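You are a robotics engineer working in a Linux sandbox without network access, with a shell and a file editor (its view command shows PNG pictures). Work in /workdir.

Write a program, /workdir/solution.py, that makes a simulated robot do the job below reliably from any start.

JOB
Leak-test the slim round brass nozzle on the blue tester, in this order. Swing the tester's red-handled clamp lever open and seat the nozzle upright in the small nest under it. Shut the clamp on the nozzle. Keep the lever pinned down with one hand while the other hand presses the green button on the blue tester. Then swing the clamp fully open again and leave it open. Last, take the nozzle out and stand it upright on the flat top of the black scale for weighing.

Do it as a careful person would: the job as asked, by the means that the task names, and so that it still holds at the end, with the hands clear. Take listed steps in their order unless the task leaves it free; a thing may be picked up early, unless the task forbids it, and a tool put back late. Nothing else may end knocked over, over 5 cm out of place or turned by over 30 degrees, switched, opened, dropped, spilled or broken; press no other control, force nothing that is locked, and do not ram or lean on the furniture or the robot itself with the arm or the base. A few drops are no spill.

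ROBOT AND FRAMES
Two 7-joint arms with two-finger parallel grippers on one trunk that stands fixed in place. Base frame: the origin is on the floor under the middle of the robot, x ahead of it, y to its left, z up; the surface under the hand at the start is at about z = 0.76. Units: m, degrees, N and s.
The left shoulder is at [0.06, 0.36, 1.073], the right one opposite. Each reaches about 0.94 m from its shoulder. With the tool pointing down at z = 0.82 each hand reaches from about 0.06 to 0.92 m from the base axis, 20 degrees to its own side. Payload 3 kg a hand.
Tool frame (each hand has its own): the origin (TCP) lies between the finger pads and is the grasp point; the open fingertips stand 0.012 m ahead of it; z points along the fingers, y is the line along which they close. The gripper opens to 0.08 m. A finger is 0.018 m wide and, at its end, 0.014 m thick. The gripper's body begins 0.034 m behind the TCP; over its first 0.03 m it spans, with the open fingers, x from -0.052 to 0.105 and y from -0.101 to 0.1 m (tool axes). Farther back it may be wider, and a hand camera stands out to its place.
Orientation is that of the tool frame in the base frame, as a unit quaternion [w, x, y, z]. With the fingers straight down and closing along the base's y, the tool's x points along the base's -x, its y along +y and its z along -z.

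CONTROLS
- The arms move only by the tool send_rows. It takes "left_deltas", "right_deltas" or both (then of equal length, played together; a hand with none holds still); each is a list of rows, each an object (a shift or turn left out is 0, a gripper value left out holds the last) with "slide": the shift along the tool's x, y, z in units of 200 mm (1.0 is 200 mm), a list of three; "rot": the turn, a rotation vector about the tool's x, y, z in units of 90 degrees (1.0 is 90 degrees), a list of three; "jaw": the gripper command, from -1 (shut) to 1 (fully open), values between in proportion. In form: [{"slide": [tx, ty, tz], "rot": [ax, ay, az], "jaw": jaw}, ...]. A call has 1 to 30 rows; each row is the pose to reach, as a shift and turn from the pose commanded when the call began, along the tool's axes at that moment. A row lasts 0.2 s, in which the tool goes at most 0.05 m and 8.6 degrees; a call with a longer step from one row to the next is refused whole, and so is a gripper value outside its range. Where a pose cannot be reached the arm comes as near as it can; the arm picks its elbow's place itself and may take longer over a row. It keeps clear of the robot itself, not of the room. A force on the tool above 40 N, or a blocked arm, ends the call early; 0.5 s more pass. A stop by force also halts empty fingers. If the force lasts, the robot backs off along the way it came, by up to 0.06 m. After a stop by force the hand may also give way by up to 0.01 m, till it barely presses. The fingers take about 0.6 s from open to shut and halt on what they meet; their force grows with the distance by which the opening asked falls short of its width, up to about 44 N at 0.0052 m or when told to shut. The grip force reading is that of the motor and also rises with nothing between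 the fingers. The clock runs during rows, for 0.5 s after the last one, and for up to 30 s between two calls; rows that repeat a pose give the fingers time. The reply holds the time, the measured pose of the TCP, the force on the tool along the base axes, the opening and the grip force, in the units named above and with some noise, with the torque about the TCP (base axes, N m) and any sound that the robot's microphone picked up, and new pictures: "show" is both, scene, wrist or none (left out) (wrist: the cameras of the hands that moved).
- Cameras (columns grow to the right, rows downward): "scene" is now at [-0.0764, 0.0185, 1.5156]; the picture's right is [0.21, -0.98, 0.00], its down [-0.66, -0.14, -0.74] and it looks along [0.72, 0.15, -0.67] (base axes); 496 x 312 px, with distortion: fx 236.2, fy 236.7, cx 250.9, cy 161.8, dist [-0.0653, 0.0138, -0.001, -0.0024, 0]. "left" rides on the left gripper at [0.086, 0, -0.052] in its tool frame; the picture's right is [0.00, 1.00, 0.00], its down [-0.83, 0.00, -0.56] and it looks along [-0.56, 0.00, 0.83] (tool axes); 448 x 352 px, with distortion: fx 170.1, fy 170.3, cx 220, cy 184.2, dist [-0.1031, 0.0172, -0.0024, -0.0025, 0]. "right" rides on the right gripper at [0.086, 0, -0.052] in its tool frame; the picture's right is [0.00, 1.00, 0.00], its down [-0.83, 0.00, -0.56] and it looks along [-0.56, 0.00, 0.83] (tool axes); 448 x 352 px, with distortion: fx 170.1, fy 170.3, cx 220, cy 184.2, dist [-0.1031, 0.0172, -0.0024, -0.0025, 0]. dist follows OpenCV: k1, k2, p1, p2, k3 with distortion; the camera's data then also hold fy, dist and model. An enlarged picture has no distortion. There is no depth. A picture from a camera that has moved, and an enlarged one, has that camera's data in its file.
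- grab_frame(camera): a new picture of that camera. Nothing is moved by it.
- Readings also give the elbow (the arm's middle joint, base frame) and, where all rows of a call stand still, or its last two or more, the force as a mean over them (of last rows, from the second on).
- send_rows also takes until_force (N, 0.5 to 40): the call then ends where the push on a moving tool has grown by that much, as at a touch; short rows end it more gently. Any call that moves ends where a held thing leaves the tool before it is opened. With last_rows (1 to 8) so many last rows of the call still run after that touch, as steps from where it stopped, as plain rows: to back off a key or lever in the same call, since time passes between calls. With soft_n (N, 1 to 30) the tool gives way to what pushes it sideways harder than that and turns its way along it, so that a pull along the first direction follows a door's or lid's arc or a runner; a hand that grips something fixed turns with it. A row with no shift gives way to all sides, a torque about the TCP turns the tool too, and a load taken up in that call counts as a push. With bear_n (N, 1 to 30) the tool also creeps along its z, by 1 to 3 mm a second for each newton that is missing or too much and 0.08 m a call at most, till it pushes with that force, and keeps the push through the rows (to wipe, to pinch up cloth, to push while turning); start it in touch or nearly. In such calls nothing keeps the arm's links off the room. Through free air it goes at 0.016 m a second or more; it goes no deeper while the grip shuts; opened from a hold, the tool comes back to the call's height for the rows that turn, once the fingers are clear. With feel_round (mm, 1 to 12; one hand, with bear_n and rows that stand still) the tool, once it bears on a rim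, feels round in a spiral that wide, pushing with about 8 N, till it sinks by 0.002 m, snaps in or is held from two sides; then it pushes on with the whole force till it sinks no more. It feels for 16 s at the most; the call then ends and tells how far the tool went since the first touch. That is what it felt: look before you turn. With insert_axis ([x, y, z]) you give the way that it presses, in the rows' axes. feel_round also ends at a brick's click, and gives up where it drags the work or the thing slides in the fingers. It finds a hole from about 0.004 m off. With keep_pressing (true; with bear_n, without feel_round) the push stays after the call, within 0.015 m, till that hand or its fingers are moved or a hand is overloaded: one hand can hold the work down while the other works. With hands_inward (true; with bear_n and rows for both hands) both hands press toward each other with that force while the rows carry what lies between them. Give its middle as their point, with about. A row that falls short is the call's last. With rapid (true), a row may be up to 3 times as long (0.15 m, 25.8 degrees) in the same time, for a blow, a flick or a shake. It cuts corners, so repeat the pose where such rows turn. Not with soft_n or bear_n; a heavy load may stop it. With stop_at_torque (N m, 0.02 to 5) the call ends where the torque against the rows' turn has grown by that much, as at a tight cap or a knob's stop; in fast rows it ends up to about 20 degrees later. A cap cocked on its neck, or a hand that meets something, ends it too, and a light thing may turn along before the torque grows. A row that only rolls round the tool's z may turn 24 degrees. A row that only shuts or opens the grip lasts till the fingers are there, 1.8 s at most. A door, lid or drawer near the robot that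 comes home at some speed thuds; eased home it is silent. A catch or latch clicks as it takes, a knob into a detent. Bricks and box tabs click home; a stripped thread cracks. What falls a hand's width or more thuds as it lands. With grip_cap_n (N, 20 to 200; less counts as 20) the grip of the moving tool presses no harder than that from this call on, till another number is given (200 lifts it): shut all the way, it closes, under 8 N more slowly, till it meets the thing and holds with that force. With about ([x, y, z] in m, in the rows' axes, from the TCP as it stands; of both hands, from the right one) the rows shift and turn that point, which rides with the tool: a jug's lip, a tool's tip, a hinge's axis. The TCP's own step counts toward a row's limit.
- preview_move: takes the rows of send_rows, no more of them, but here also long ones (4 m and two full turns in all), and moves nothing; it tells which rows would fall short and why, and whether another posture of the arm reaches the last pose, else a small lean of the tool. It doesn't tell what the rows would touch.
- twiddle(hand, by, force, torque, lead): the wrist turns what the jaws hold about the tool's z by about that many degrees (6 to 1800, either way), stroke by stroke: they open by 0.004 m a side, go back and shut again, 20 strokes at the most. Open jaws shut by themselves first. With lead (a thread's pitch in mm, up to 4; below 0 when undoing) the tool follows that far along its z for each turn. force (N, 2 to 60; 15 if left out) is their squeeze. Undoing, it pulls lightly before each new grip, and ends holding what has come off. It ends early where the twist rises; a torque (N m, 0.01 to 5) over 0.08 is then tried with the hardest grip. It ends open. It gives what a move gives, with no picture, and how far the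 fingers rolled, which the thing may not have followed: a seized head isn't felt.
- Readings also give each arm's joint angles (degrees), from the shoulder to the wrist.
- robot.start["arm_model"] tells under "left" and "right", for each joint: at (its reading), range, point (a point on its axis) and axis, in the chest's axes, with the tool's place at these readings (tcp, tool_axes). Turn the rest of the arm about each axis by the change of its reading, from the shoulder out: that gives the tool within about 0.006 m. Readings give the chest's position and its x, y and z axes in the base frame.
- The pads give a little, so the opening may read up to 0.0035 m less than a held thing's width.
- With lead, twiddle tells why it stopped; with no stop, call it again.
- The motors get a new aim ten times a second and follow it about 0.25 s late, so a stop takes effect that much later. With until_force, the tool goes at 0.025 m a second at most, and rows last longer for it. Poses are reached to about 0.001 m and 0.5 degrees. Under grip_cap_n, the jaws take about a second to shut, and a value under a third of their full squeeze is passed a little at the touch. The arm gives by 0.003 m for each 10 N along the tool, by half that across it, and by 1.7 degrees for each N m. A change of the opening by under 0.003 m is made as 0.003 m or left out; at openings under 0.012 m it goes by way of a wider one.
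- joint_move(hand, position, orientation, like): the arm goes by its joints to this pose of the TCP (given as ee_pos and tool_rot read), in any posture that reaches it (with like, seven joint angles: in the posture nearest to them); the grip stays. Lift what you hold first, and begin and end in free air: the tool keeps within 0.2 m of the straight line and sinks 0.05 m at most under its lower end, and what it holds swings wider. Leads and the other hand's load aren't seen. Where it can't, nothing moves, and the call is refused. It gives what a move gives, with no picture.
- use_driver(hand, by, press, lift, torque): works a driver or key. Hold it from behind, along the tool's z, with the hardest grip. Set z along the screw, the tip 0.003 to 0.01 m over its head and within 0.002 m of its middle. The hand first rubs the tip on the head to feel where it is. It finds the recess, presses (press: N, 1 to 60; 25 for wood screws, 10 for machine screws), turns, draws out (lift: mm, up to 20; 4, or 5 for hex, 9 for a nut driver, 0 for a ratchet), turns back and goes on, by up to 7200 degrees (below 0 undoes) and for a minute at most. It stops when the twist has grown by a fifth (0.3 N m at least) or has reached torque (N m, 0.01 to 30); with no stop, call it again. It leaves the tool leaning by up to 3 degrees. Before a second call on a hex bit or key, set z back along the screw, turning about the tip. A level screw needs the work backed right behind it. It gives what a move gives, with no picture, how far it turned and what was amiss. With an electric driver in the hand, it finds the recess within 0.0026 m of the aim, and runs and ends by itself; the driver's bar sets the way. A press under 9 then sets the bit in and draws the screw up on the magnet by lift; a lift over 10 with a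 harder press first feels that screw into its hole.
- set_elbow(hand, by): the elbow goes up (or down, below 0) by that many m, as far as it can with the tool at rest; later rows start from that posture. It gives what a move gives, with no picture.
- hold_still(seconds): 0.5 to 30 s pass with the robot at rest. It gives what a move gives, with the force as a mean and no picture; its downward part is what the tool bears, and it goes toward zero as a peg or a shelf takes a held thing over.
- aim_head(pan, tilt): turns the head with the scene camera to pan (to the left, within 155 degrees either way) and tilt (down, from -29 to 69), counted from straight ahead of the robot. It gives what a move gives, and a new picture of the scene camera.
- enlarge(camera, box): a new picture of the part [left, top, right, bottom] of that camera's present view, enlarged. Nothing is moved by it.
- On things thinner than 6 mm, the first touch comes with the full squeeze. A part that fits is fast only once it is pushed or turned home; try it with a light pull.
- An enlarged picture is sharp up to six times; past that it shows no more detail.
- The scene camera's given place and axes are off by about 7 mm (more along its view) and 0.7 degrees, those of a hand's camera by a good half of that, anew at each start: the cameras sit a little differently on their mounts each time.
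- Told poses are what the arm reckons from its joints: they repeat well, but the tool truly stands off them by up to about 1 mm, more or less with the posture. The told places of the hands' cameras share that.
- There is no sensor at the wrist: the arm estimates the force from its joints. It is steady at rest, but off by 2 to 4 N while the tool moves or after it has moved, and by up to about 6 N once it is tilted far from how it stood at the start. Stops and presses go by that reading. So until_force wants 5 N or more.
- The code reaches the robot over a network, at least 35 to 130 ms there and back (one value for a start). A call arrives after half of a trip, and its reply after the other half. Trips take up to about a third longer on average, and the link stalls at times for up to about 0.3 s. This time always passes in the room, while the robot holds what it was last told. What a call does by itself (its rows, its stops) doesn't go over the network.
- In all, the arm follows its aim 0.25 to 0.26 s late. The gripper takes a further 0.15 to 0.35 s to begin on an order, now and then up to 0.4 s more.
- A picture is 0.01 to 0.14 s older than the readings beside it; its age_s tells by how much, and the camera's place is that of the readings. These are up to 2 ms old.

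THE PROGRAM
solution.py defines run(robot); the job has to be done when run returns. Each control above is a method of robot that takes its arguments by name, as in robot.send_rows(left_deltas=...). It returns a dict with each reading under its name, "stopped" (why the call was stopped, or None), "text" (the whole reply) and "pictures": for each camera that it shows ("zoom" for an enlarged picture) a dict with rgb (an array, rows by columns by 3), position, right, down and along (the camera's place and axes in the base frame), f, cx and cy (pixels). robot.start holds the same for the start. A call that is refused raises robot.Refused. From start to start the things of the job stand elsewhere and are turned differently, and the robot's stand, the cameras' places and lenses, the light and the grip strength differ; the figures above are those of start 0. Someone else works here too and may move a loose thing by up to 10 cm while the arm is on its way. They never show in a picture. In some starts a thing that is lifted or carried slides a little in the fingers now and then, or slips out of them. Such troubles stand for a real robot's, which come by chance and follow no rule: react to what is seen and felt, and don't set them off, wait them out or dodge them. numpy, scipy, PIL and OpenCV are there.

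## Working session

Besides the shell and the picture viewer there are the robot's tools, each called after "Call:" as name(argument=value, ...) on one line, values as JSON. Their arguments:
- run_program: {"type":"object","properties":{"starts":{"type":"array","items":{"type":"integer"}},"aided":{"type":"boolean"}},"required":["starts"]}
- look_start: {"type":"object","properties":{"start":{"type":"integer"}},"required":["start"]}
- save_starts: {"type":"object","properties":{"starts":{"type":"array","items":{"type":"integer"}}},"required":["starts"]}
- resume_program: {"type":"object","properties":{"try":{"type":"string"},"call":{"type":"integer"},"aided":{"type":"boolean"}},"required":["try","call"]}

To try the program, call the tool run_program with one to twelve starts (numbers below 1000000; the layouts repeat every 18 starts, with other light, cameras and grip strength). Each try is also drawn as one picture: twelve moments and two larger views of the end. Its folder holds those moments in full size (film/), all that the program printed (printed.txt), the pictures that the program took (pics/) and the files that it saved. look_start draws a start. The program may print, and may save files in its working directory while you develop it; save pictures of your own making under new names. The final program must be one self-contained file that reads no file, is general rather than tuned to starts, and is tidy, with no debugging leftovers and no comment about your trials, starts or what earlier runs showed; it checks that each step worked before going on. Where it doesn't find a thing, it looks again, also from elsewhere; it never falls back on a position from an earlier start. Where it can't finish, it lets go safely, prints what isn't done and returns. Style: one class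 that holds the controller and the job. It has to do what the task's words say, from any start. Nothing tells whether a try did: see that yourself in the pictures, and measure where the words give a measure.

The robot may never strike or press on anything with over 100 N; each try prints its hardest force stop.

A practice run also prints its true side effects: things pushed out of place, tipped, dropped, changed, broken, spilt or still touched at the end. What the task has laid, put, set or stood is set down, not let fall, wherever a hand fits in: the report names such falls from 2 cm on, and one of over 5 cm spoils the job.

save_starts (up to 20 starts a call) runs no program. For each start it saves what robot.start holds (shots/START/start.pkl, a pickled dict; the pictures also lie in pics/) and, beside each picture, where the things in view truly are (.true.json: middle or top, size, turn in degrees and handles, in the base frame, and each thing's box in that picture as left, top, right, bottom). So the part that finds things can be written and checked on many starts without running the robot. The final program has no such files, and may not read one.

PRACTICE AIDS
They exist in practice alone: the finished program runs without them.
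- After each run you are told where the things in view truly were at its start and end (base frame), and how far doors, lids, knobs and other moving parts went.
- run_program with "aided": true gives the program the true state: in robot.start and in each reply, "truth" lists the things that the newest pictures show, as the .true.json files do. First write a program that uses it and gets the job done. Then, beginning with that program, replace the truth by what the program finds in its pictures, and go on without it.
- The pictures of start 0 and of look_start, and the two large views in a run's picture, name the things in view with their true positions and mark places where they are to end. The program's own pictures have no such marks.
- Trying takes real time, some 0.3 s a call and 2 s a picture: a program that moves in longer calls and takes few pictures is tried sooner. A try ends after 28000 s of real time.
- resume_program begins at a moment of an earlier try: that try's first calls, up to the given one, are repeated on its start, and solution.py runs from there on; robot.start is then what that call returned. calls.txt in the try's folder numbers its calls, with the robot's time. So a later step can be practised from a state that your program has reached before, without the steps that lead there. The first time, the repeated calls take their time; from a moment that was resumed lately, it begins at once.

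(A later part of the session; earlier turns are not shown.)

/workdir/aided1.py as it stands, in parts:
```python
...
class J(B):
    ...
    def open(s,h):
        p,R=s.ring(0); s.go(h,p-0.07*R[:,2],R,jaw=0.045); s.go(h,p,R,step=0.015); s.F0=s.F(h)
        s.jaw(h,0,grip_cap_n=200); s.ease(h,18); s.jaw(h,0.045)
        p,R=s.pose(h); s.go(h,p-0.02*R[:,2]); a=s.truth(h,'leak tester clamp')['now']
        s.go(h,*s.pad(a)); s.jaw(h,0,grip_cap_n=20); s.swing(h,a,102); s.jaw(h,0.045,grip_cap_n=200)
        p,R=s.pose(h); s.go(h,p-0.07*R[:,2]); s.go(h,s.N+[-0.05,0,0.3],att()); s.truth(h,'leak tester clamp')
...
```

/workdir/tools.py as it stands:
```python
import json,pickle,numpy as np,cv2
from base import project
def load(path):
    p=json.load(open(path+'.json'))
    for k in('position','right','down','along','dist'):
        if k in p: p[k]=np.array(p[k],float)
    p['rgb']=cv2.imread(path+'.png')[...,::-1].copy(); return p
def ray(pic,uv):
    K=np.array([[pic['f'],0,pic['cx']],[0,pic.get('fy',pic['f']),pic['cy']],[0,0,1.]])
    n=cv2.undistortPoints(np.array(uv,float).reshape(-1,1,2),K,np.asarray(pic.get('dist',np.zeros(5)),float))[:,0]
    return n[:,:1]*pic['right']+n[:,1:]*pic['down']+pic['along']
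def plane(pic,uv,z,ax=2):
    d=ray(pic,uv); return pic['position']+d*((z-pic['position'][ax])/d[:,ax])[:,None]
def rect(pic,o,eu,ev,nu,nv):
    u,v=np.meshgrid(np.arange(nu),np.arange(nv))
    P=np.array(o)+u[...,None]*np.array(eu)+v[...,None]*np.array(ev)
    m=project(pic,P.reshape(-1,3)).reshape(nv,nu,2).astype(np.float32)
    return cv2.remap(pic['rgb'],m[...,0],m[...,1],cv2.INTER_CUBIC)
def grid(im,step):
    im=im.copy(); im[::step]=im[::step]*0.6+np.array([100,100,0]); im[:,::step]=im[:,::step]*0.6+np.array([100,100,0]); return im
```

View /workdir/pics/a.png

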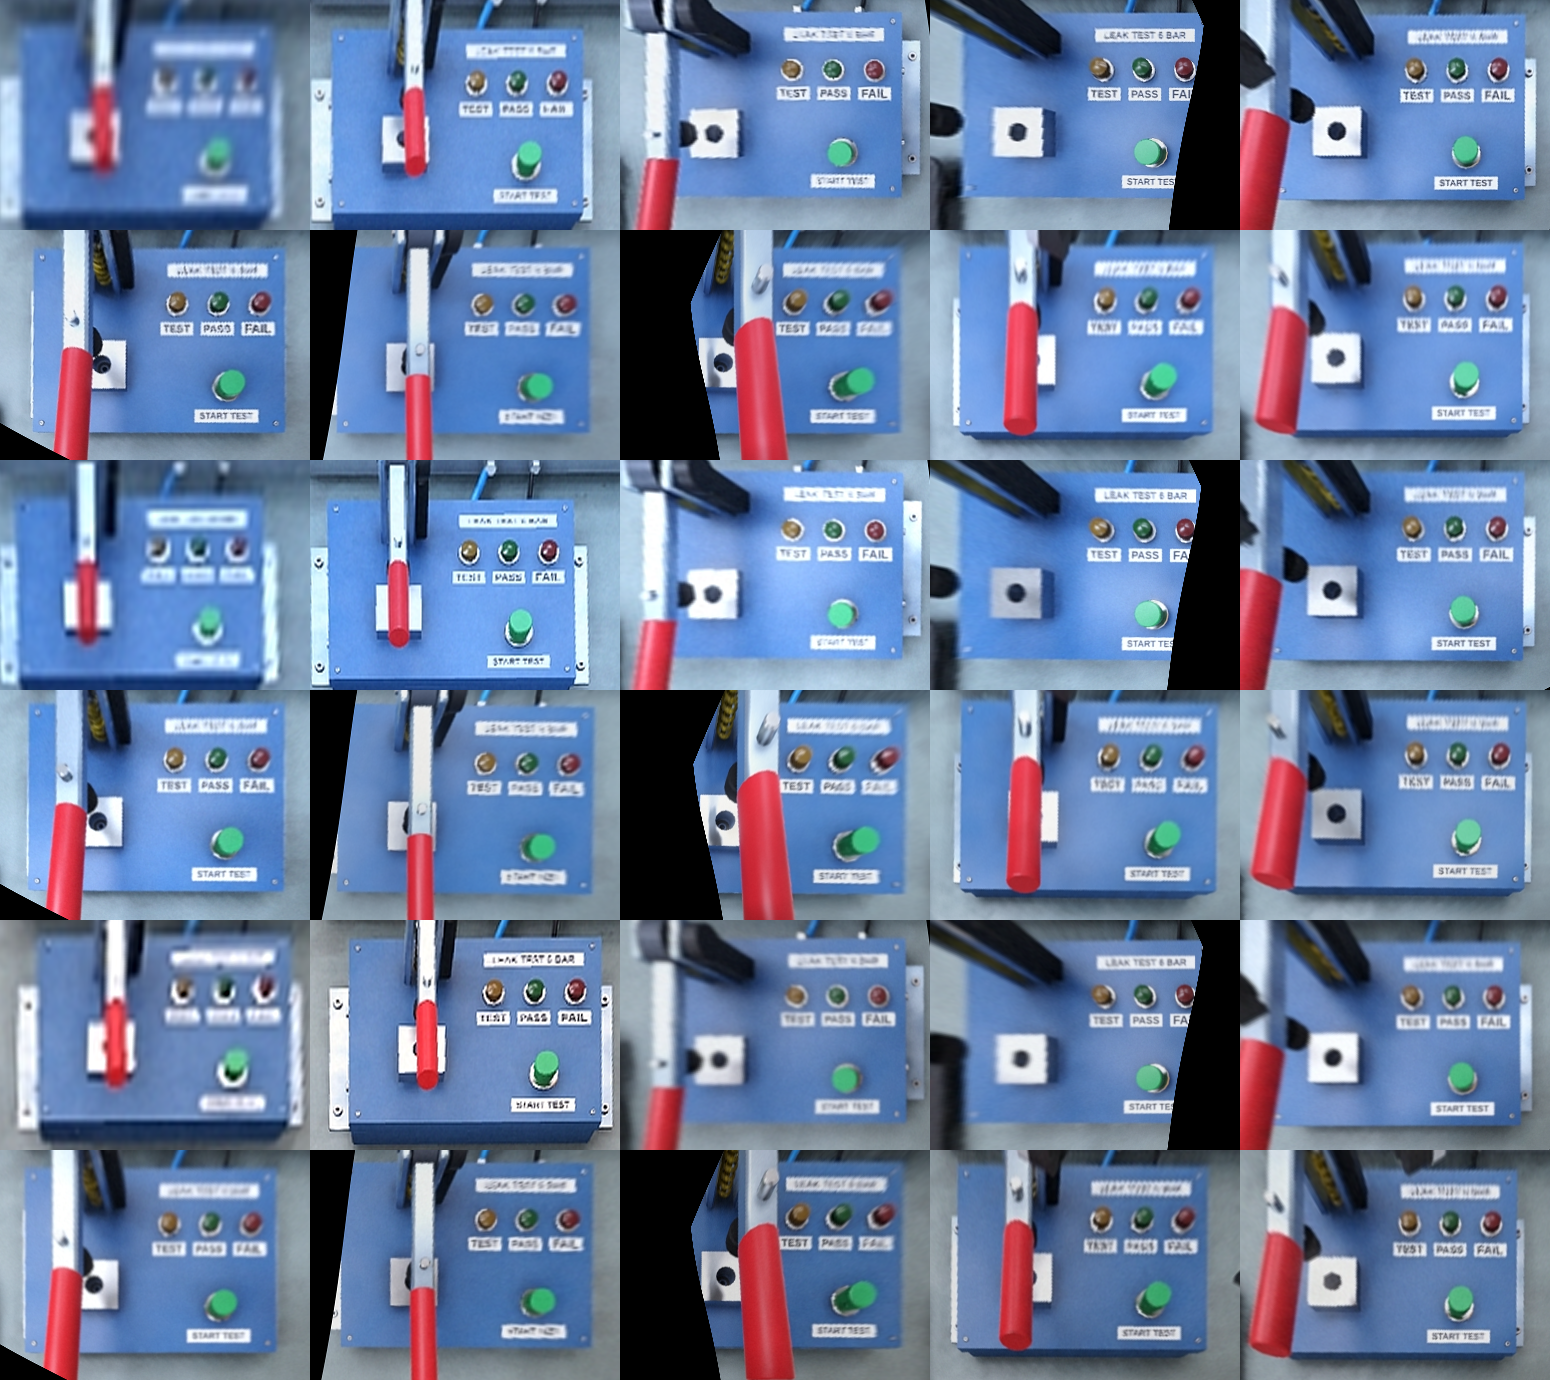

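```bash
cd /workdir; cat > d2.py <<'E'
from tools import *
import glob
from scipy.optimize import least_squares
from scipy.spatial.transform import Rotation as Rot
LAB=np.array([[-0.053,-0.135,0.014,0.070],[0.040,-0.080,0.014,0.036],[0.040,-0.125,0.014,0.036],[0.040,-0.170,0.014,0.036],[0.104,-0.125,0.014,0.110]])
RES=0.0005
def sheet(pic,c,hx,hy):
    nu,nv=int(round(2*hy/RES))+1,int(round(2*hx/RES))+1
    return rect(pic,np.array(c)+[hx,hy,0],[0,-RES,0],[-RES,0,0],nu,nv)
def peak(m):
    v,u=np.unravel_index(np.argmax(m),m.shape)
    if not(0<v<m.shape[0]-1 and 0<u<m.shape[1]-1): return None,0
    f=lambda a:0.5*(a[0]-a[2])/(a[0]-2*a[1]+a[2])
    return np.array([v+f(m[v-1:v+2,u]),u+f(m[v,u-1:u+2])])-(np.array(m.shape)-1)/2,m[v,u]
def templ(sx,sy,m):
    x=np.arange(-round((sx/2+m)/RES),round((sx/2+m)/RES)+1)*RES; y=np.arange(-round((sy/2+m)/RES),round((sy/2+m)/RES)+1)*RES
    return cv2.GaussianBlur(np.outer(np.clip((sx/2-abs(x))/RES+.5,0,1),np.clip((sy/2-abs(y))/RES+.5,0,1)).astype(np.float32),(0,0),1.5)
obs=[];cams=[];avg=[[] for _ in LAB]
for d in sorted(glob.glob('runs/01[0]*/log.pkl')+glob.glob('runs/009*/log.pkl')):
    L=pickle.load(open(d,'rb'))
    N=np.array([t for t in L[0][3] if t['name']=='leak tester nest'][0]['top'])
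    for tag,c,p,tr,st in L:
        if tag!='survey': continue
        if (d,c) not in cams: cams.append((d,c))
        for k,(x,y,sx,sy) in enumerate(LAB):
            im=sheet(p,N+[x,y,0],sx/2+0.014,sy/2+0.014)
            if (im[14:-14,14:-14].sum(2)==0).any(): continue
            g=cv2.morphologyEx(im[...,0],cv2.MORPH_CLOSE,np.ones((7,7))).astype(np.float32)
            o,s=peak(cv2.matchTemplate(g,templ(sx,sy,0.004),cv2.TM_CCOEFF_NORMED))
            if s<0.7: print('low',d,c,k,s); continue
            P=N+[x-o[0]*RES,y-o[1]*RES,0]
            avg[k].append(sheet(p,P,sx/2+0.014,sy/2+0.014)[...,0].astype(float))
            A=np.array([p['right'],p['down'],p['along']]).T
            obs.append((len(cams)-1,k,N,p['position'],A,A.T@(P-p['position'])))
        im=sheet(p,N+[0,0,0.009],0.026,0.026)[...,1].astype(np.float32)
        yy,xx=np.mgrid[-32:33,-32:33]; t=np.clip(np.hypot(xx,yy)-19.5,0,1).astype(np.float32)
        o,s=peak(cv2.matchTemplate(im,t,cv2.TM_CCOEFF_NORMED))
        if s>0.88:
            P=N+[-o[0]*RES,-o[1]*RES,0.009]; obs.append((len(cams)-1,5,N,p['position'],A,A.T@(P-p['position'])))
for k in range(5):
    a=np.mean(avg[k],0); gx=np.diff(a[:,30:-30].mean(1)); gy=np.diff(a[30:-30].mean(0))
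    print('size',(np.argmin(gx[20:-20])-np.argmax(gx[20:-20]))*RES,(np.argmin(gy[20:-20])-np.argmax(gy[20:-20]))*RES)
ci,ki,Ns,Cs,As,Ds=[np.array(x) for x in zip(*obs)]
X0=np.vstack([np.c_[LAB[:,:2],np.zeros(5)],[0,0,0.009]])
def res(v,full=True):
    X=X0+v[:18].reshape(6,3); c=v[18:].reshape(-1,6)
    C=Cs+np.einsum('nij,nj->ni',As,c[ci,:3]); D=np.einsum('nij,nj->ni',As,Rot.from_rotvec(c[ci,3:]).apply(Ds))
    P=Ns+X[ki]; Q=C+D*((P[:,2]-C[:,2])/D[:,2])[:,None]
    r=(Q-P)[:,:2]
    return np.r_[r.ravel()/0.0004,(c/[.003,.003,.003,.007,.007,.007]).ravel()] if full else r
s=least_squares(res,np.zeros(18+6*len(cams)),loss='soft_l1',x_scale=0.001)
print(((X0+s.x[:18].reshape(6,3))*1000).round(2)); print((res(s.x,False)*1000).std(0),[(ki==k).sum() for k in range(6)])
c=s.x[18:].reshape(-1,6); print((c*[1000,1000,1000,57.3,57.3,57.3]).std(0).round(2),np.abs(c*[1000,1000,1000,57.3,57.3,57.3]).max(0).round(2))
E
python3 d2.py
```

```text
low runs/009_start17/log.pkl left 4 0
low runs/010_start13/log.pkl left 4 0
low runs/010_start2/log.pkl left 1 0.612737
low runs/010_start5/log.pkl right 4 0
low runs/010_start5/log.pkl right 4 0
low runs/010_start7/log.pkl left 4 0
low runs/010_start7/log.pkl left 1 0
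low runs/010_start7/log.pkl left 2 0
low runs/010_start7/log.pkl left 3 0
low runs/010_start7/log.pkl left 4 0
size 0.0145 0.07050000000000001
size 0.0145 0.0365
size 0.0145 0.0365
size 0.015 0.0365
size 0.0145 0.11
[[-5.2070e+01 -1.3505e+02  2.6000e-01]
 [ 4.4930e+01 -8.0250e+01 -5.0000e-02]
 [ 4.4900e+01 -1.2513e+02 -1.0000e-02]
 [ 4.4870e+01 -1.7011e+02  4.0000e-02]
 [ 1.0996e+02 -1.2512e+02  1.0000e-02]
 [-1.2000e-01 -2.9000e-01  1.1620e+01]]
[0.38695524 0.41575392] [np.int64(64), np.int64(70), np.int64(71), np.int64(62), np.int64(59), np.int64(36)]
[2.41 1.65 3.64 0.28 0.32 0.29] [4.42 3.65 9.39 0.77 0.59 0.5 ]
```

```bash
cd /workdir && ls && cat base.py && cat aided1.py
```

```text
aided1.py
base.py
d1.py
d2.py
mont.py
nz.py
pics
runs
shots
show.py
solution.py
start0
tools.py
tr.py
import pickle
import numpy as np, cv2
from scipy.spatial.transform import Rotation as Rot

DOWN = np.array([[-1.,0,0],[0,1,0],[0,0,-1]])
def rot(ax, deg): return Rot.from_euler(ax, deg, degrees=True).as_matrix()
def att(yaw=0, lean=0): return rot('z', yaw) @ rot('y', -lean) @ DOWN
def project(pic, P):
    P=np.atleast_2d(np.asarray(P,float))-pic['position']
    C=np.stack([P@pic['right'],P@pic['down'],P@pic['along']],1)
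    K=np.array([[pic['f'],0,pic['cx']],[0,pic.get('fy',pic['f']),pic['cy']],[0,0,1.]])
    return cv2.projectPoints(C,np.zeros(3),np.zeros(3),K,np.asarray(pic.get('dist',np.zeros(5)),float))[0][:,0]
class B:
    def __init__(s, robot):
        s.r=robot; s.st=robot.start; s.log=[]
    def pose(s,h):
        w,x,y,z=s.st[h+'_tool_rot']
        return np.array(s.st[h+'_ee_pos']), Rot.from_quat([x,y,z,w]).as_matrix()
    def rows(s,h,poses,jaw=None):
        p0,R0=s.pose(h); out=[]
        for p,R in poses:
            r={'slide':(R0.T@(p-p0)/0.2).tolist(),'rot':(Rot.from_matrix(R0.T@R).as_rotvec()/(np.pi/2)).tolist()}
            if jaw is not None: r['jaw']=jaw/0.04-1
            out.append(r)
        return out
    def send(s,h,rows,**k):
        s.st=s.r.send_rows(**{h+'_deltas':rows},**k); s.say(h); return s.st
    def say(s,h):
        st=s.st
        print(h,'t',st['t'],st[h+'_ee_pos'],np.round(Rot.from_matrix(s.pose(h)[1]@DOWN.T).as_euler('xyz',degrees=True),1),'F',st[h+'_force'],'T',st[h+'_torque'],'op',st[h+'_opening'],st[h+'_grasp_force'],'J',st[h+'_joint angles'],'stop',st['stopped'],{k:v for k,v in st.items() if not k.startswith(('left','right','chest','head','stop')) and k not in('t','text','stopped','pictures','truth','arm_model')})
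    def move(s,h,p,R=None,jaw=None,step=0.04,turn=7,**k):
        p=np.array(p,float)
        while True:
            p0,R0=s.pose(h)
            if R is None: R=R0
            rv=Rot.from_matrix(R0.T@R).as_rotvec()
            n=int(max(1,np.ceil(np.linalg.norm(p-p0)/step),np.ceil(np.degrees(np.linalg.norm(rv))/turn)))
            poses=[(p0+(p-p0)*i/n,R0@Rot.from_rotvec(rv*i/n).as_matrix()) for i in range(1,min(n,30)+1)]
            s.send(h,s.rows(h,poses,jaw),**k)
            if n<=30 or s.st['stopped']: return s.st
    def jaw(s,h,w,**k):
        return s.send(h,[{'jaw':w/0.04-1}]*2,**k)
    def grab(s,c,tag=''):
        r=s.r.grab_frame(camera=c); p=r['pictures'][c]; s.log.append((tag,c,p,r.get('truth'),{k:v for k,v in s.st.items() if k not in('pictures',)})); return p
    def zoom(s,c,pic,P,half,tag=''):
        u,v=project(pic,P)[0]; H,W=pic['rgb'].shape[:2]
        u=np.clip(u,half,W-half); v=np.clip(v,half,H-half)
        r=s.r.enlarge(camera=c,box=[int(u-half),int(v-half),int(u+half),int(v+half)]); p=r['pictures']['zoom']
        s.log.append((tag,c+'zoom',p,r.get('truth'),{k:v for k,v in s.st.items() if k not in('pictures',)})); return p
    def dump(s): pickle.dump(s.log,open('log.pkl','wb'))
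    def tr(s,*names,c='scene'):
        r=s.r.grab_frame(camera=c)
        T={t['name']:t for t in (r['truth']['things'] if isinstance(r['truth'],dict) else r['truth'])}
        for n in names:
            for k,t in T.items():
                if n in k: print('   TRUE',k,{a:b for a,b in t.items() if a in('centre','now','tilt','top')})
        return T
import pickle
import numpy as np, cv2
from scipy.spatial.transform import Rotation as Rot

DOWN = np.array([[-1.,0,0],[0,1,0],[0,0,-1]])
def rot(ax, deg): return Rot.from_euler(ax, deg, degrees=True).as_matrix()
def att(yaw=0, lean=0): return rot('z', yaw) @ rot('y', -lean) @ DOWN
def project(pic, P):
    P=np.atleast_2d(np.asarray(P,float))-pic['position']
    C=np.stack([P@pic['right'],P@pic['down'],P@pic['along']],1)
    K=np.array([[pic['f'],0,pic['cx']],[0,pic.get('fy',pic['f']),pic['cy']],[0,0,1.]])
    return cv2.projectPoints(C,np.zeros(3),np.zeros(3),K,np.asarray(pic.get('dist',np.zeros(5)),float))[0][:,0]
class B:
    def __init__(s, robot):
        s.r=robot; s.st=robot.start; s.log=[]
    def pose(s,h):
        w,x,y,z=s.st[h+'_tool_rot']
        return np.array(s.st[h+'_ee_pos']), Rot.from_quat([x,y,z,w]).as_matrix()
    def rows(s,h,poses,jaw=None):
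        p0,R0=s.pose(h); out=[]
        for p,R in poses:
            r={'slide':(R0.T@(p-p0)/0.2).tolist(),'rot':(Rot.from_matrix(R0.T@R).as_rotvec()/(np.pi/2)).tolist()}
            if jaw is not None: r['jaw']=jaw/0.04-1
            out.append(r)
        return out
    def send(s,h,rows,**k):
        s.st=s.r.send_rows(**{h+'_deltas':rows},**k); s.say(h); return s.st
    def say(s,h):
        st=s.st
        print(h,'t',st['t'],st[h+'_ee_pos'],np.round(Rot.from_matrix(s.pose(h)[1]@DOWN.T).as_euler('xyz',degrees=True),1),'F',st[h+'_force'],'T',st[h+'_torque'],'op',st[h+'_opening'],st[h+'_grasp_force'],'J',st[h+'_joint angles'],'stop',st['stopped'],{k:v for k,v in st.items() if not k.startswith(('left','right','chest','head','stop')) and k not in('t','text','stopped','pictures','truth','arm_model')})
    def move(s,h,p,R=None,jaw=None,step=0.04,turn=7,**k):
        p=np.array(p,float)
        while True:
            p0,R0=s.pose(h)
            if R is None: R=R0
            rv=Rot.from_matrix(R0.T@R).as_rotvec()
            n=int(max(1,np.ceil(np.linalg.norm(p-p0)/step),np.ceil(np.degrees(np.linalg.norm(rv))/turn)))
            poses=[(p0+(p-p0)*i/n,R0@Rot.from_rotvec(rv*i/n).as_matrix()) for i in range(1,min(n,30)+1)]
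            s.send(h,s.rows(h,poses,jaw),**k)
            if n<=30 or s.st['stopped']: return s.st
    def jaw(s,h,w,**k):
        return s.send(h,[{'jaw':w/0.04-1}]*2,**k)
    def grab(s,c,tag=''):
        r=s.r.grab_frame(camera=c); p=r['pictures'][c]; s.log.append((tag,c,p,r.get('truth'),{k:v for k,v in s.st.items() if k not in('pictures',)})); return p
    def zoom(s,c,pic,P,half,tag=''):
        u,v=project(pic,P)[0]; H,W=pic['rgb'].shape[:2]
        u=np.clip(u,half,W-half); v=np.clip(v,half,H-half)
        r=s.r.enlarge(camera=c,box=[int(u-half),int(v-half),int(u+half),int(v+half)]); p=r['pictures']['zoom']
        s.log.append((tag,c+'zoom',p,r.get('truth'),{k:v for k,v in s.st.items() if k not in('pictures',)})); return p
    def dump(s): pickle.dump(s.log,open('log.pkl','wb'))
    def tr(s,*names,c='scene'):
        r=s.r.grab_frame(camera=c)
        T={t['name']:t for t in (r['truth']['things'] if isinstance(r['truth'],dict) else r['truth'])}
        for n in names:
            for k,t in T.items():
                if n in k: print('   TRUE',k,{a:b for a,b in t.items() if a in('centre','now','tilt','top')})
        return T
class Stop(Exception): pass
class J(B):
    def say(s,h):
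        st=s.st
        print(h,'t',st['t'],st[h+'_ee_pos'],np.round(Rot.from_matrix(s.pose(h)[1]@DOWN.T).as_euler('xyz',degrees=True),1),'F',st[h+'_force'],'op',st[h+'_opening'],st[h+'_grasp_force'],'J',np.round(st[h+'_joint angles']).astype(int),st['stopped'] or '',st.get('heard',''),file=s.f)
    def note(s,*a): print(*a,file=s.f)
    def truth(s,c,name):
        s.grab(c,name)
        T={t['name']:t for t in s.log[-1][3]}
        t=T.get(name); s.note('  TRUE',t and {a:b for a,b in t.items() if a in('name','centre','now','tilt','top')})
        if t is None: raise Stop('no '+name)
        return t
    def go(s,*a,**k):
        s.move(*a,**k)
        if s.st['stopped']: raise Stop(s.st['stopped'])
    def path(s,h,poses,**k):
        s.send(h,s.rows(h,poses),**k)
        if s.st['stopped']: raise Stop(s.st['stopped'])
    def nudge(s,h,d,n=3,hold=2,turn=None,**k):
        R=s.pose(h)[1]; turn=np.zeros(3) if turn is None else turn
        return s.send(h,[{'slide':(R.T@d*min(i/n,1)/0.2).tolist(),'rot':(R.T@turn*min(i/n,1)/90).tolist()} for i in range(1,n+hold+1)],**k)
    def F(s,h): return np.array(s.st[h+'_force'])
    def park(s,h): s.go(h,[0.48,0.38 if h=='left' else -0.40,1.15],att())
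    def hp(s,a): return s.P+rot('y',a)@[-0.192,0,0.010]
    def ring(s,a):
        R=att(0,-a-9); return s.hp(a)+0.020*R[:,2],R
    def pad(s,a): return s.hp(a),att(0,(a-18)*0.5)
    def ease(s,h,goal):
        F0=s.F0
        for i in range(30):
            p,R=s.pose(h); r=p-0.017*R[:,2]-s.P; r[1]=0; rad=np.linalg.norm(r); r/=rad; t=np.cross([0,1,0],r)
            a=np.degrees(np.arctan2(r[2],-r[0])-np.arctan2(0.010,0.192))
            F=s.F(h)-F0; side=F-t*(F@t)
            s.note('  ease a %.1f Ft %.1f'%(a,F@t),side.round(1))
            if goal>0 and a>goal-1: return
            if goal<=0 and a<2 and F@t>-6: return
            d=(1.2 if a<7 else min(5,goal-a)) if goal>0 else (-1.2 if a<13 else 12-a)
            if goal>0 and a<1 and F@t>-10: d=2
            lean=np.degrees(np.arctan2(-R[0,2],-R[2,2]))
            s.nudge(h,(rot('y',d)@r-r)*rad+side*0.00012,turn=np.array([0,np.clip(a+9-lean+(d if a>7 else 0),-6,6),0]))
            if s.st['stopped']: raise Stop(s.st['stopped'])
    def swing(s,h,a0,a1):
        n=int(np.ceil(abs(a1-a0)/4))
        s.path(h,[s.pad(a) for a in np.linspace(a0,a1,n+1)[1:]])
    def open(s,h):
        p,R=s.ring(0); s.go(h,p-0.07*R[:,2],R,jaw=0.045); s.go(h,p,R,step=0.015); s.F0=s.F(h)
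        s.jaw(h,0,grip_cap_n=200); s.ease(h,18); s.jaw(h,0.045)
        p,R=s.pose(h); s.go(h,p-0.02*R[:,2]); a=s.truth(h,'leak tester clamp')['now']
        s.go(h,*s.pad(a)); s.jaw(h,0,grip_cap_n=20); s.swing(h,a,102); s.jaw(h,0.045,grip_cap_n=200)
        p,R=s.pose(h); s.go(h,p-0.07*R[:,2]); s.go(h,s.N+[-0.05,0,0.3],att()); s.truth(h,'leak tester clamp')
    def shut(s,h):
        s.go(h,s.N+[-0.05,0,0.3],att())
        p,R=s.pad(100); s.go(h,p-0.07*R[:,2],R,jaw=0.045); s.go(h,p,R,step=0.02); s.jaw(h,0,grip_cap_n=20)
        s.swing(h,100,18); s.jaw(h,0.045,grip_cap_n=200); a=s.truth(h,'leak tester clamp')['now']
        p,R=s.ring(a); s.go(h,s.hp(a),R); s.go(h,p,R,step=0.01); s.F0=s.F(h); s.jaw(h,0); s.ease(h,0); s.jaw(h,0.045)
        p,R=s.pose(h); s.go(h,p-0.07*R[:,2]); s.truth(h,'leak tester clamp')
    def peek(s,h,P,half,tag):
        t=s.truth(h,'brass nozzle'); s.zoom(h,s.log[-1][2],t['centre'] if P is None else P,half,tag); return np.array(t['centre'])
    def scene(s,tag):
        p=s.grab('scene',tag); s.zoom('scene',p,s.N+[0.02,-0.03,0.08],55,tag)
        return p,{t['name']:t for t in s.log[-2][3]}
    def job(s):
        T={t['name']:t for t in s.st['truth']}
        N=s.N=np.array(T['leak tester nest']['top']); s.P=N+[0.1,0,0.072]; BT=N+[-0.02,-0.135,0.017]
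        s.park('left'); s.park('right'); s.r.aim_head(pan=0,tilt=52)
        p,T=s.scene('first'); s.zoom('scene',p,T['brass nozzle']['centre'],26,'nozzle')
        for h in('right','left'):
            sg=1 if h=='left' else -1
            for yaw,lean,z in((-100,5,0.24),(-80,30,0.15),(-30,0,0.14),(30,0,0.15)):
                s.go(h,N+([-0.07,-0.06,z] if h=='left' else [-0.01,-0.1,z]),att(yaw*sg,lean)); s.grab(h,'survey')
            if h=='right': s.park(h)
        s.open('left'); s.park('left'); p,T=s.scene('opened')
        Z=np.array(T['brass nozzle']['centre'])
        h=min(('left','right'),key=lambda h:abs(np.hypot(Z[0]-0.06,Z[1]-(0.36 if h=='left' else -0.36))-0.55))
        R=att(-90 if Z[1]<N[1]-0.16 else -30 if h=='left' else 30)
        s.go(h,Z+[0,0,0.16],R,jaw=0.05)
        for i in range(4):
            Z=s.peek(h,None,40,'hover'); 
            if Z[1]<N[1]-0.16: R=att(-90)
            s.go(h,[Z[0],Z[1],s.pose(h)[0][2]],R); s.go(h,Z+[0,0,0.06],R); Z2=s.peek(h,None,45,'low')
            if np.linalg.norm(Z2-Z)<0.002: break
        s.go(h,Z+[0,0,0.015],R,step=0.015); s.peek(h,None,60,'pre'); s.jaw(h,0); s.peek(h,None,60,'gripped')
        s.go(h,Z+[0,0,0.03],R,step=0.01); s.peek(h,None,60,'held')
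        z=Z[2]+0.03
        s.go(h,[N[0]-0.13,N[1],z],R,step=0.025); R=att()
        s.go(h,N+[-0.13,0,0.062],R,step=0.025);s.go(h,N+[-0.03,0,0.062],R,step=0.025)
        Z=s.peek(h,None,60,'held'); s.zoom(h,s.log[-2][2],N+[0,0,0.01],50,'nest')
        s.go(h,s.pose(h)[0]+N+[0,0,0.04]-Z,R,step=0.015); Z=s.peek(h,N+[0,0,0.03],70,'over')
        s.nudge(h,(N-Z)*[1,1,0]); s.nudge(h,np.array([0,0,-0.02]),n=12,hold=0,until_force=6); s.peek(h,None,60,'in')
        s.jaw(h,0.04); s.go(h,N+[0,0,0.08],R,step=0.015); s.peek(h,None,50,'seated')
        s.go(h,N+[-0.08,0,0.14],R)
        s.park(h); s.scene('seated')
        s.shut('left')
        R=att(-90,10); top=s.hp(0)+[0.012,0,0.021]
        s.go('left',top+[0,0,0.03],att(-90,0),jaw=0);s.go('left',top+[0,0,0.006],att(-90,0))
        s.nudge('left',np.zeros(3),n=1,hold=10,bear_n=14,keep_pressing=True); s.note(s.st['text'][-300:])
        R=att(90,12)
        s.go('right',BT+[0,-0.08,0.2],R,jaw=0); s.go('right',BT+[0,0,0.03],R,step=0.025); s.grab('right','button')
        s.nudge('right',np.array([0,0,-0.03]),n=12,hold=0,until_force=10); s.truth('right','leak test start button'); s.say('left')
        s.st=s.r.hold_still(seconds=1); s.say('right'); s.truth('right','leak test start button')
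        s.go('right',BT+[0,-0.02,0.08],R); s.grab('right','lamps'); s.st=s.r.hold_still(seconds=3); s.say('left'); s.grab('right','lamps')
        s.go('right',BT+[0,-0.08,0.2],R); s.park('right')
        s.go('left',top+[0,0,0.05]); s.park('left'); s.scene('shut'); s.open('left'); s.park('left'); p,T=s.scene('opened')
        h='left'; R=att()
        s.go(h,N+[-0.08,0,0.14],R,jaw=0.05); s.go(h,N+[0,0,0.08],R); Z=s.peek(h,None,50,'seated')
        s.go(h,Z+[0,0,0.015],R,step=0.015); s.jaw(h,0); s.go(h,Z+[0,0,0.035],R,step=0.006); s.peek(h,None,60,'held')
        S=np.array(T['parts scale pan']['top'])
        s.go(h,N+[0,0.045,0.055],R,step=0.025); s.go(h,N+[0,0.10,0.046],R,step=0.025); s.go(h,N+[0,0.17,0.035],R,step=0.025); S=np.array(s.truth(h,'parts scale pan')['top'])
        s.go(h,S+[0,0,0.052],R,step=0.025); s.peek(h,None,60,'held'); s.truth(h,'parts scale pan'); s.grab('scene','overscale')
        s.nudge(h,np.array([0,0,-0.02]),n=12,hold=0,until_force=6); s.jaw(h,0.04); s.go(h,S+[0,0,0.1],R,step=0.02); s.peek(h,None,50,'weigh')
        s.park(h); s.scene('end')
def run(robot):
    j=J(robot); j.f=open('trace.txt','w')
    try: j.job(); print('done')
    except Stop as e:
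        print('STOP',e,j.st['t']); j.grab('left','stop'); j.grab('right','stop'); j.grab('scene','stop')
    j.dump(); j.f.close()
```

```bash
cd /workdir && cat tools.py && cat d2.py && cat show.py && cat tr.py && cat nz.py && cat mont.py && ls runs shots shots/0 shots/0/pics && nproc && python -c "import cv2, scipy, numpy; print(cv2.__version__, scipy.__version__, numpy.__version__)"
```

```text
import json,pickle,numpy as np,cv2
from base import project
def load(path):
    p=json.load(open(path+'.json'))
    for k in('position','right','down','along','dist'):
        if k in p: p[k]=np.array(p[k],float)
    p['rgb']=cv2.imread(path+'.png')[...,::-1].copy(); return p
def ray(pic,uv):
    K=np.array([[pic['f'],0,pic['cx']],[0,pic.get('fy',pic['f']),pic['cy']],[0,0,1.]])
    n=cv2.undistortPoints(np.array(uv,float).reshape(-1,1,2),K,np.asarray(pic.get('dist',np.zeros(5)),float))[:,0]
    return n[:,:1]*pic['right']+n[:,1:]*pic['down']+pic['along']
def plane(pic,uv,z,ax=2):
    d=ray(pic,uv); return pic['position']+d*((z-pic['position'][ax])/d[:,ax])[:,None]
def rect(pic,o,eu,ev,nu,nv):
    u,v=np.meshgrid(np.arange(nu),np.arange(nv))
    P=np.array(o)+u[...,None]*np.array(eu)+v[...,None]*np.array(ev)
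    m=project(pic,P.reshape(-1,3)).reshape(nv,nu,2).astype(np.float32)
    return cv2.remap(pic['rgb'],m[...,0],m[...,1],cv2.INTER_CUBIC)
def grid(im,step):
    im=im.copy(); im[::step]=im[::step]*0.6+np.array([100,100,0]); im[:,::step]=im[:,::step]*0.6+np.array([100,100,0]); return im
from tools import *
import glob
from scipy.optimize import least_squares
from scipy.spatial.transform import Rotation as Rot
LAB=np.array([[-0.053,-0.135,0.014,0.070],[0.040,-0.080,0.014,0.036],[0.040,-0.125,0.014,0.036],[0.040,-0.170,0.014,0.036],[0.104,-0.125,0.014,0.110]])
RES=0.0005
def sheet(pic,c,hx,hy):
    nu,nv=int(round(2*hy/RES))+1,int(round(2*hx/RES))+1
    return rect(pic,np.array(c)+[hx,hy,0],[0,-RES,0],[-RES,0,0],nu,nv)
def peak(m):
    v,u=np.unravel_index(np.argmax(m),m.shape)
    if not(0<v<m.shape[0]-1 and 0<u<m.shape[1]-1): return None,0
    f=lambda a:0.5*(a[0]-a[2])/(a[0]-2*a[1]+a[2])
    return np.array([v+f(m[v-1:v+2,u]),u+f(m[v,u-1:u+2])])-(np.array(m.shape)-1)/2,m[v,u]
def templ(sx,sy,m):
    x=np.arange(-round((sx/2+m)/RES),round((sx/2+m)/RES)+1)*RES; y=np.arange(-round((sy/2+m)/RES),round((sy/2+m)/RES)+1)*RES
    return cv2.GaussianBlur(np.outer(np.clip((sx/2-abs(x))/RES+.5,0,1),np.clip((sy/2-abs(y))/RES+.5,0,1)).astype(np.float32),(0,0),1.5)
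obs=[];cams=[];avg=[[] for _ in LAB]
for d in sorted(glob.glob('runs/01[0]*/log.pkl')+glob.glob('runs/009*/log.pkl')):
    L=pickle.load(open(d,'rb'))
    N=np.array([t for t in L[0][3] if t['name']=='leak tester nest'][0]['top'])
    for tag,c,p,tr,st in L:
        if tag!='survey': continue
        if (d,c) not in cams: cams.append((d,c))
        for k,(x,y,sx,sy) in enumerate(LAB):
            im=sheet(p,N+[x,y,0],sx/2+0.014,sy/2+0.014)
            if (im[14:-14,14:-14].sum(2)==0).any(): continue
            g=cv2.morphologyEx(im[...,0],cv2.MORPH_CLOSE,np.ones((7,7))).astype(np.float32)
            o,s=peak(cv2.matchTemplate(g,templ(sx,sy,0.004),cv2.TM_CCOEFF_NORMED))
            if s<0.7: print('low',d,c,k,s); continue
            P=N+[x-o[0]*RES,y-o[1]*RES,0]
            avg[k].append(sheet(p,P,sx/2+0.014,sy/2+0.014)[...,0].astype(float))
            A=np.array([p['right'],p['down'],p['along']]).T
            obs.append((len(cams)-1,k,N,p['position'],A,A.T@(P-p['position'])))
        im=sheet(p,N+[0,0,0.009],0.026,0.026)[...,1].astype(np.float32)
        yy,xx=np.mgrid[-32:33,-32:33]; t=np.clip(np.hypot(xx,yy)-19.5,0,1).astype(np.float32)
        o,s=peak(cv2.matchTemplate(im,t,cv2.TM_CCOEFF_NORMED))
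        if s>0.88:
            P=N+[-o[0]*RES,-o[1]*RES,0.009]; obs.append((len(cams)-1,5,N,p['position'],A,A.T@(P-p['position'])))
for k in range(5):
    a=np.mean(avg[k],0); gx=np.diff(a[:,30:-30].mean(1)); gy=np.diff(a[30:-30].mean(0))
    print('size',(np.argmin(gx[20:-20])-np.argmax(gx[20:-20]))*RES,(np.argmin(gy[20:-20])-np.argmax(gy[20:-20]))*RES)
ci,ki,Ns,Cs,As,Ds=[np.array(x) for x in zip(*obs)]
X0=np.vstack([np.c_[LAB[:,:2],np.zeros(5)],[0,0,0.009]])
def res(v,full=True):
    X=X0+v[:18].reshape(6,3); c=v[18:].reshape(-1,6)
    C=Cs+np.einsum('nij,nj->ni',As,c[ci,:3]); D=np.einsum('nij,nj->ni',As,Rot.from_rotvec(c[ci,3:]).apply(Ds))
    P=Ns+X[ki]; Q=C+D*((P[:,2]-C[:,2])/D[:,2])[:,None]
    r=(Q-P)[:,:2]
    return np.r_[r.ravel()/0.0004,(c/[.003,.003,.003,.007,.007,.007]).ravel()] if full else r
s=least_squares(res,np.zeros(18+6*len(cams)),loss='soft_l1',x_scale=0.001)
print(((X0+s.x[:18].reshape(6,3))*1000).round(2)); print((res(s.x,False)*1000).std(0),[(ki==k).sum() for k in range(6)])
c=s.x[18:].reshape(-1,6); print((c*[1000,1000,1000,57.3,57.3,57.3]).std(0).round(2),np.abs(c*[1000,1000,1000,57.3,57.3,57.3]).max(0).round(2))
import sys,pickle,glob,cv2
from mont import mont
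# show.py run cols scale tag/cam ...
ims=[]
for d in sorted(glob.glob('runs/'+sys.argv[1]+'*/log.pkl')):
  L=pickle.load(open(d,'rb'))
  for i,(tag,c,p,tr,st) in enumerate(L):
    if f'{tag}/{c}' in sys.argv[4:] or tag in sys.argv[4:] or str(i) in sys.argv[4:] or (tag+'/z' in sys.argv[4:] and 'zoom' in c):
        im=p['rgb'][...,::-1].copy(); cv2.putText(im,f"{d.split('/')[1]} {i} {tag}",(3,14),0,0.5,(0,255,255),1); ims.append(im)
mont(ims,'pics/a.png',int(sys.argv[2]),float(sys.argv[3]))
import json,pickle,sys
def truth(s):
    T={}
    for c in ('scene','left','right'):
        for t in json.load(open(f'shots/{s}/pics/000_{c}.true.json'))['things']:
            T.setdefault(t['name'],t)
    return T
if __name__=='__main__':
  for s in map(int,sys.argv[1:]):
    T=truth(s); d=pickle.load(open(f'shots/{s}/start.pkl','rb'))
    print('---',s,d['left_ee_pos'],d['right_ee_pos'],d['chest position'],d['head pan, tilt'])
    for n,t in T.items():
        print('  ',n,{k:v for k,v in t.items() if k not in('name','box','moves')})
import sys,pickle,glob,numpy as np
for d in sorted(glob.glob('runs/'+sys.argv[1]+'*/log.pkl')):
  L=pickle.load(open(d,'rb')); out=[]
  for i,(tag,c,p,tr,st) in enumerate(L):
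    t=[t for t in tr or [] if t['name']=='brass nozzle']
    if t and (tag in('hover','low','pre','gripped','held','over','in') and 'zoom' in c or tag=='stop'):
        t=t[0]; h=c.replace('zoom','')
        if tag in('gripped','held','over','in'): out.append(f"{tag}{((np.array(t['centre'])-st[h+'_ee_pos'])*1000).round().astype(int)}t{t['tilt']}")
        else: out.append(f"{tag}{t['centre']}t{t['tilt']}")
  print(d.split('/')[1],' '.join(out).replace('  ',' '))
import sys,cv2,numpy as np,os
def mont(fs,out,cols=3,scale=1.0):
    ims=[]
    for f in fs:
        im=cv2.imread(f) if isinstance(f,str) else f.copy()
        im=cv2.resize(im,None,fx=scale,fy=scale,interpolation=cv2.INTER_CUBIC if scale>1 else cv2.INTER_AREA)
        if isinstance(f,str): cv2.putText(im,'/'.join(f.split('/')[-3::2])[-32:-4],(3,12),0,0.42,(0,255,255),1)
        ims.append(im)
    H=max(i.shape[0] for i in ims); W=max(i.shape[1] for i in ims)
    rows=(len(ims)+cols-1)//cols
    M=np.zeros((rows*H,cols*W,3),np.uint8)
    for k,i in enumerate(ims): M[k//cols*H:k//cols*H+i.shape[0],k%cols*W:k%cols*W+i.shape[1]]=i
    cv2.imwrite(out,M)
if __name__=='__main__': mont(sys.argv[4:],sys.argv[1],int(sys.argv[2]),float(sys.argv[3]))
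runs:
002_start1
003_start0
004_start17
005_start17
006_start0
006_start1
007_start1
008_start17
009_start17
010_start12
010_start13
010_start14
010_start2
010_start4
010_start5
010_start7
010_start9

shots:
0
1
10
11
12
13
14
15
16
17
2
3
4
5
6
7
8
9

shots/0:
pics
start.pkl

shots/0/pics:
000_left.json
000_left.png
000_left.true.json
000_right.json
000_right.png
000_right.true.json
000_scene.json
000_scene.png
000_scene.true.json
2
4.12.0 1.16.1 2.3.5
```

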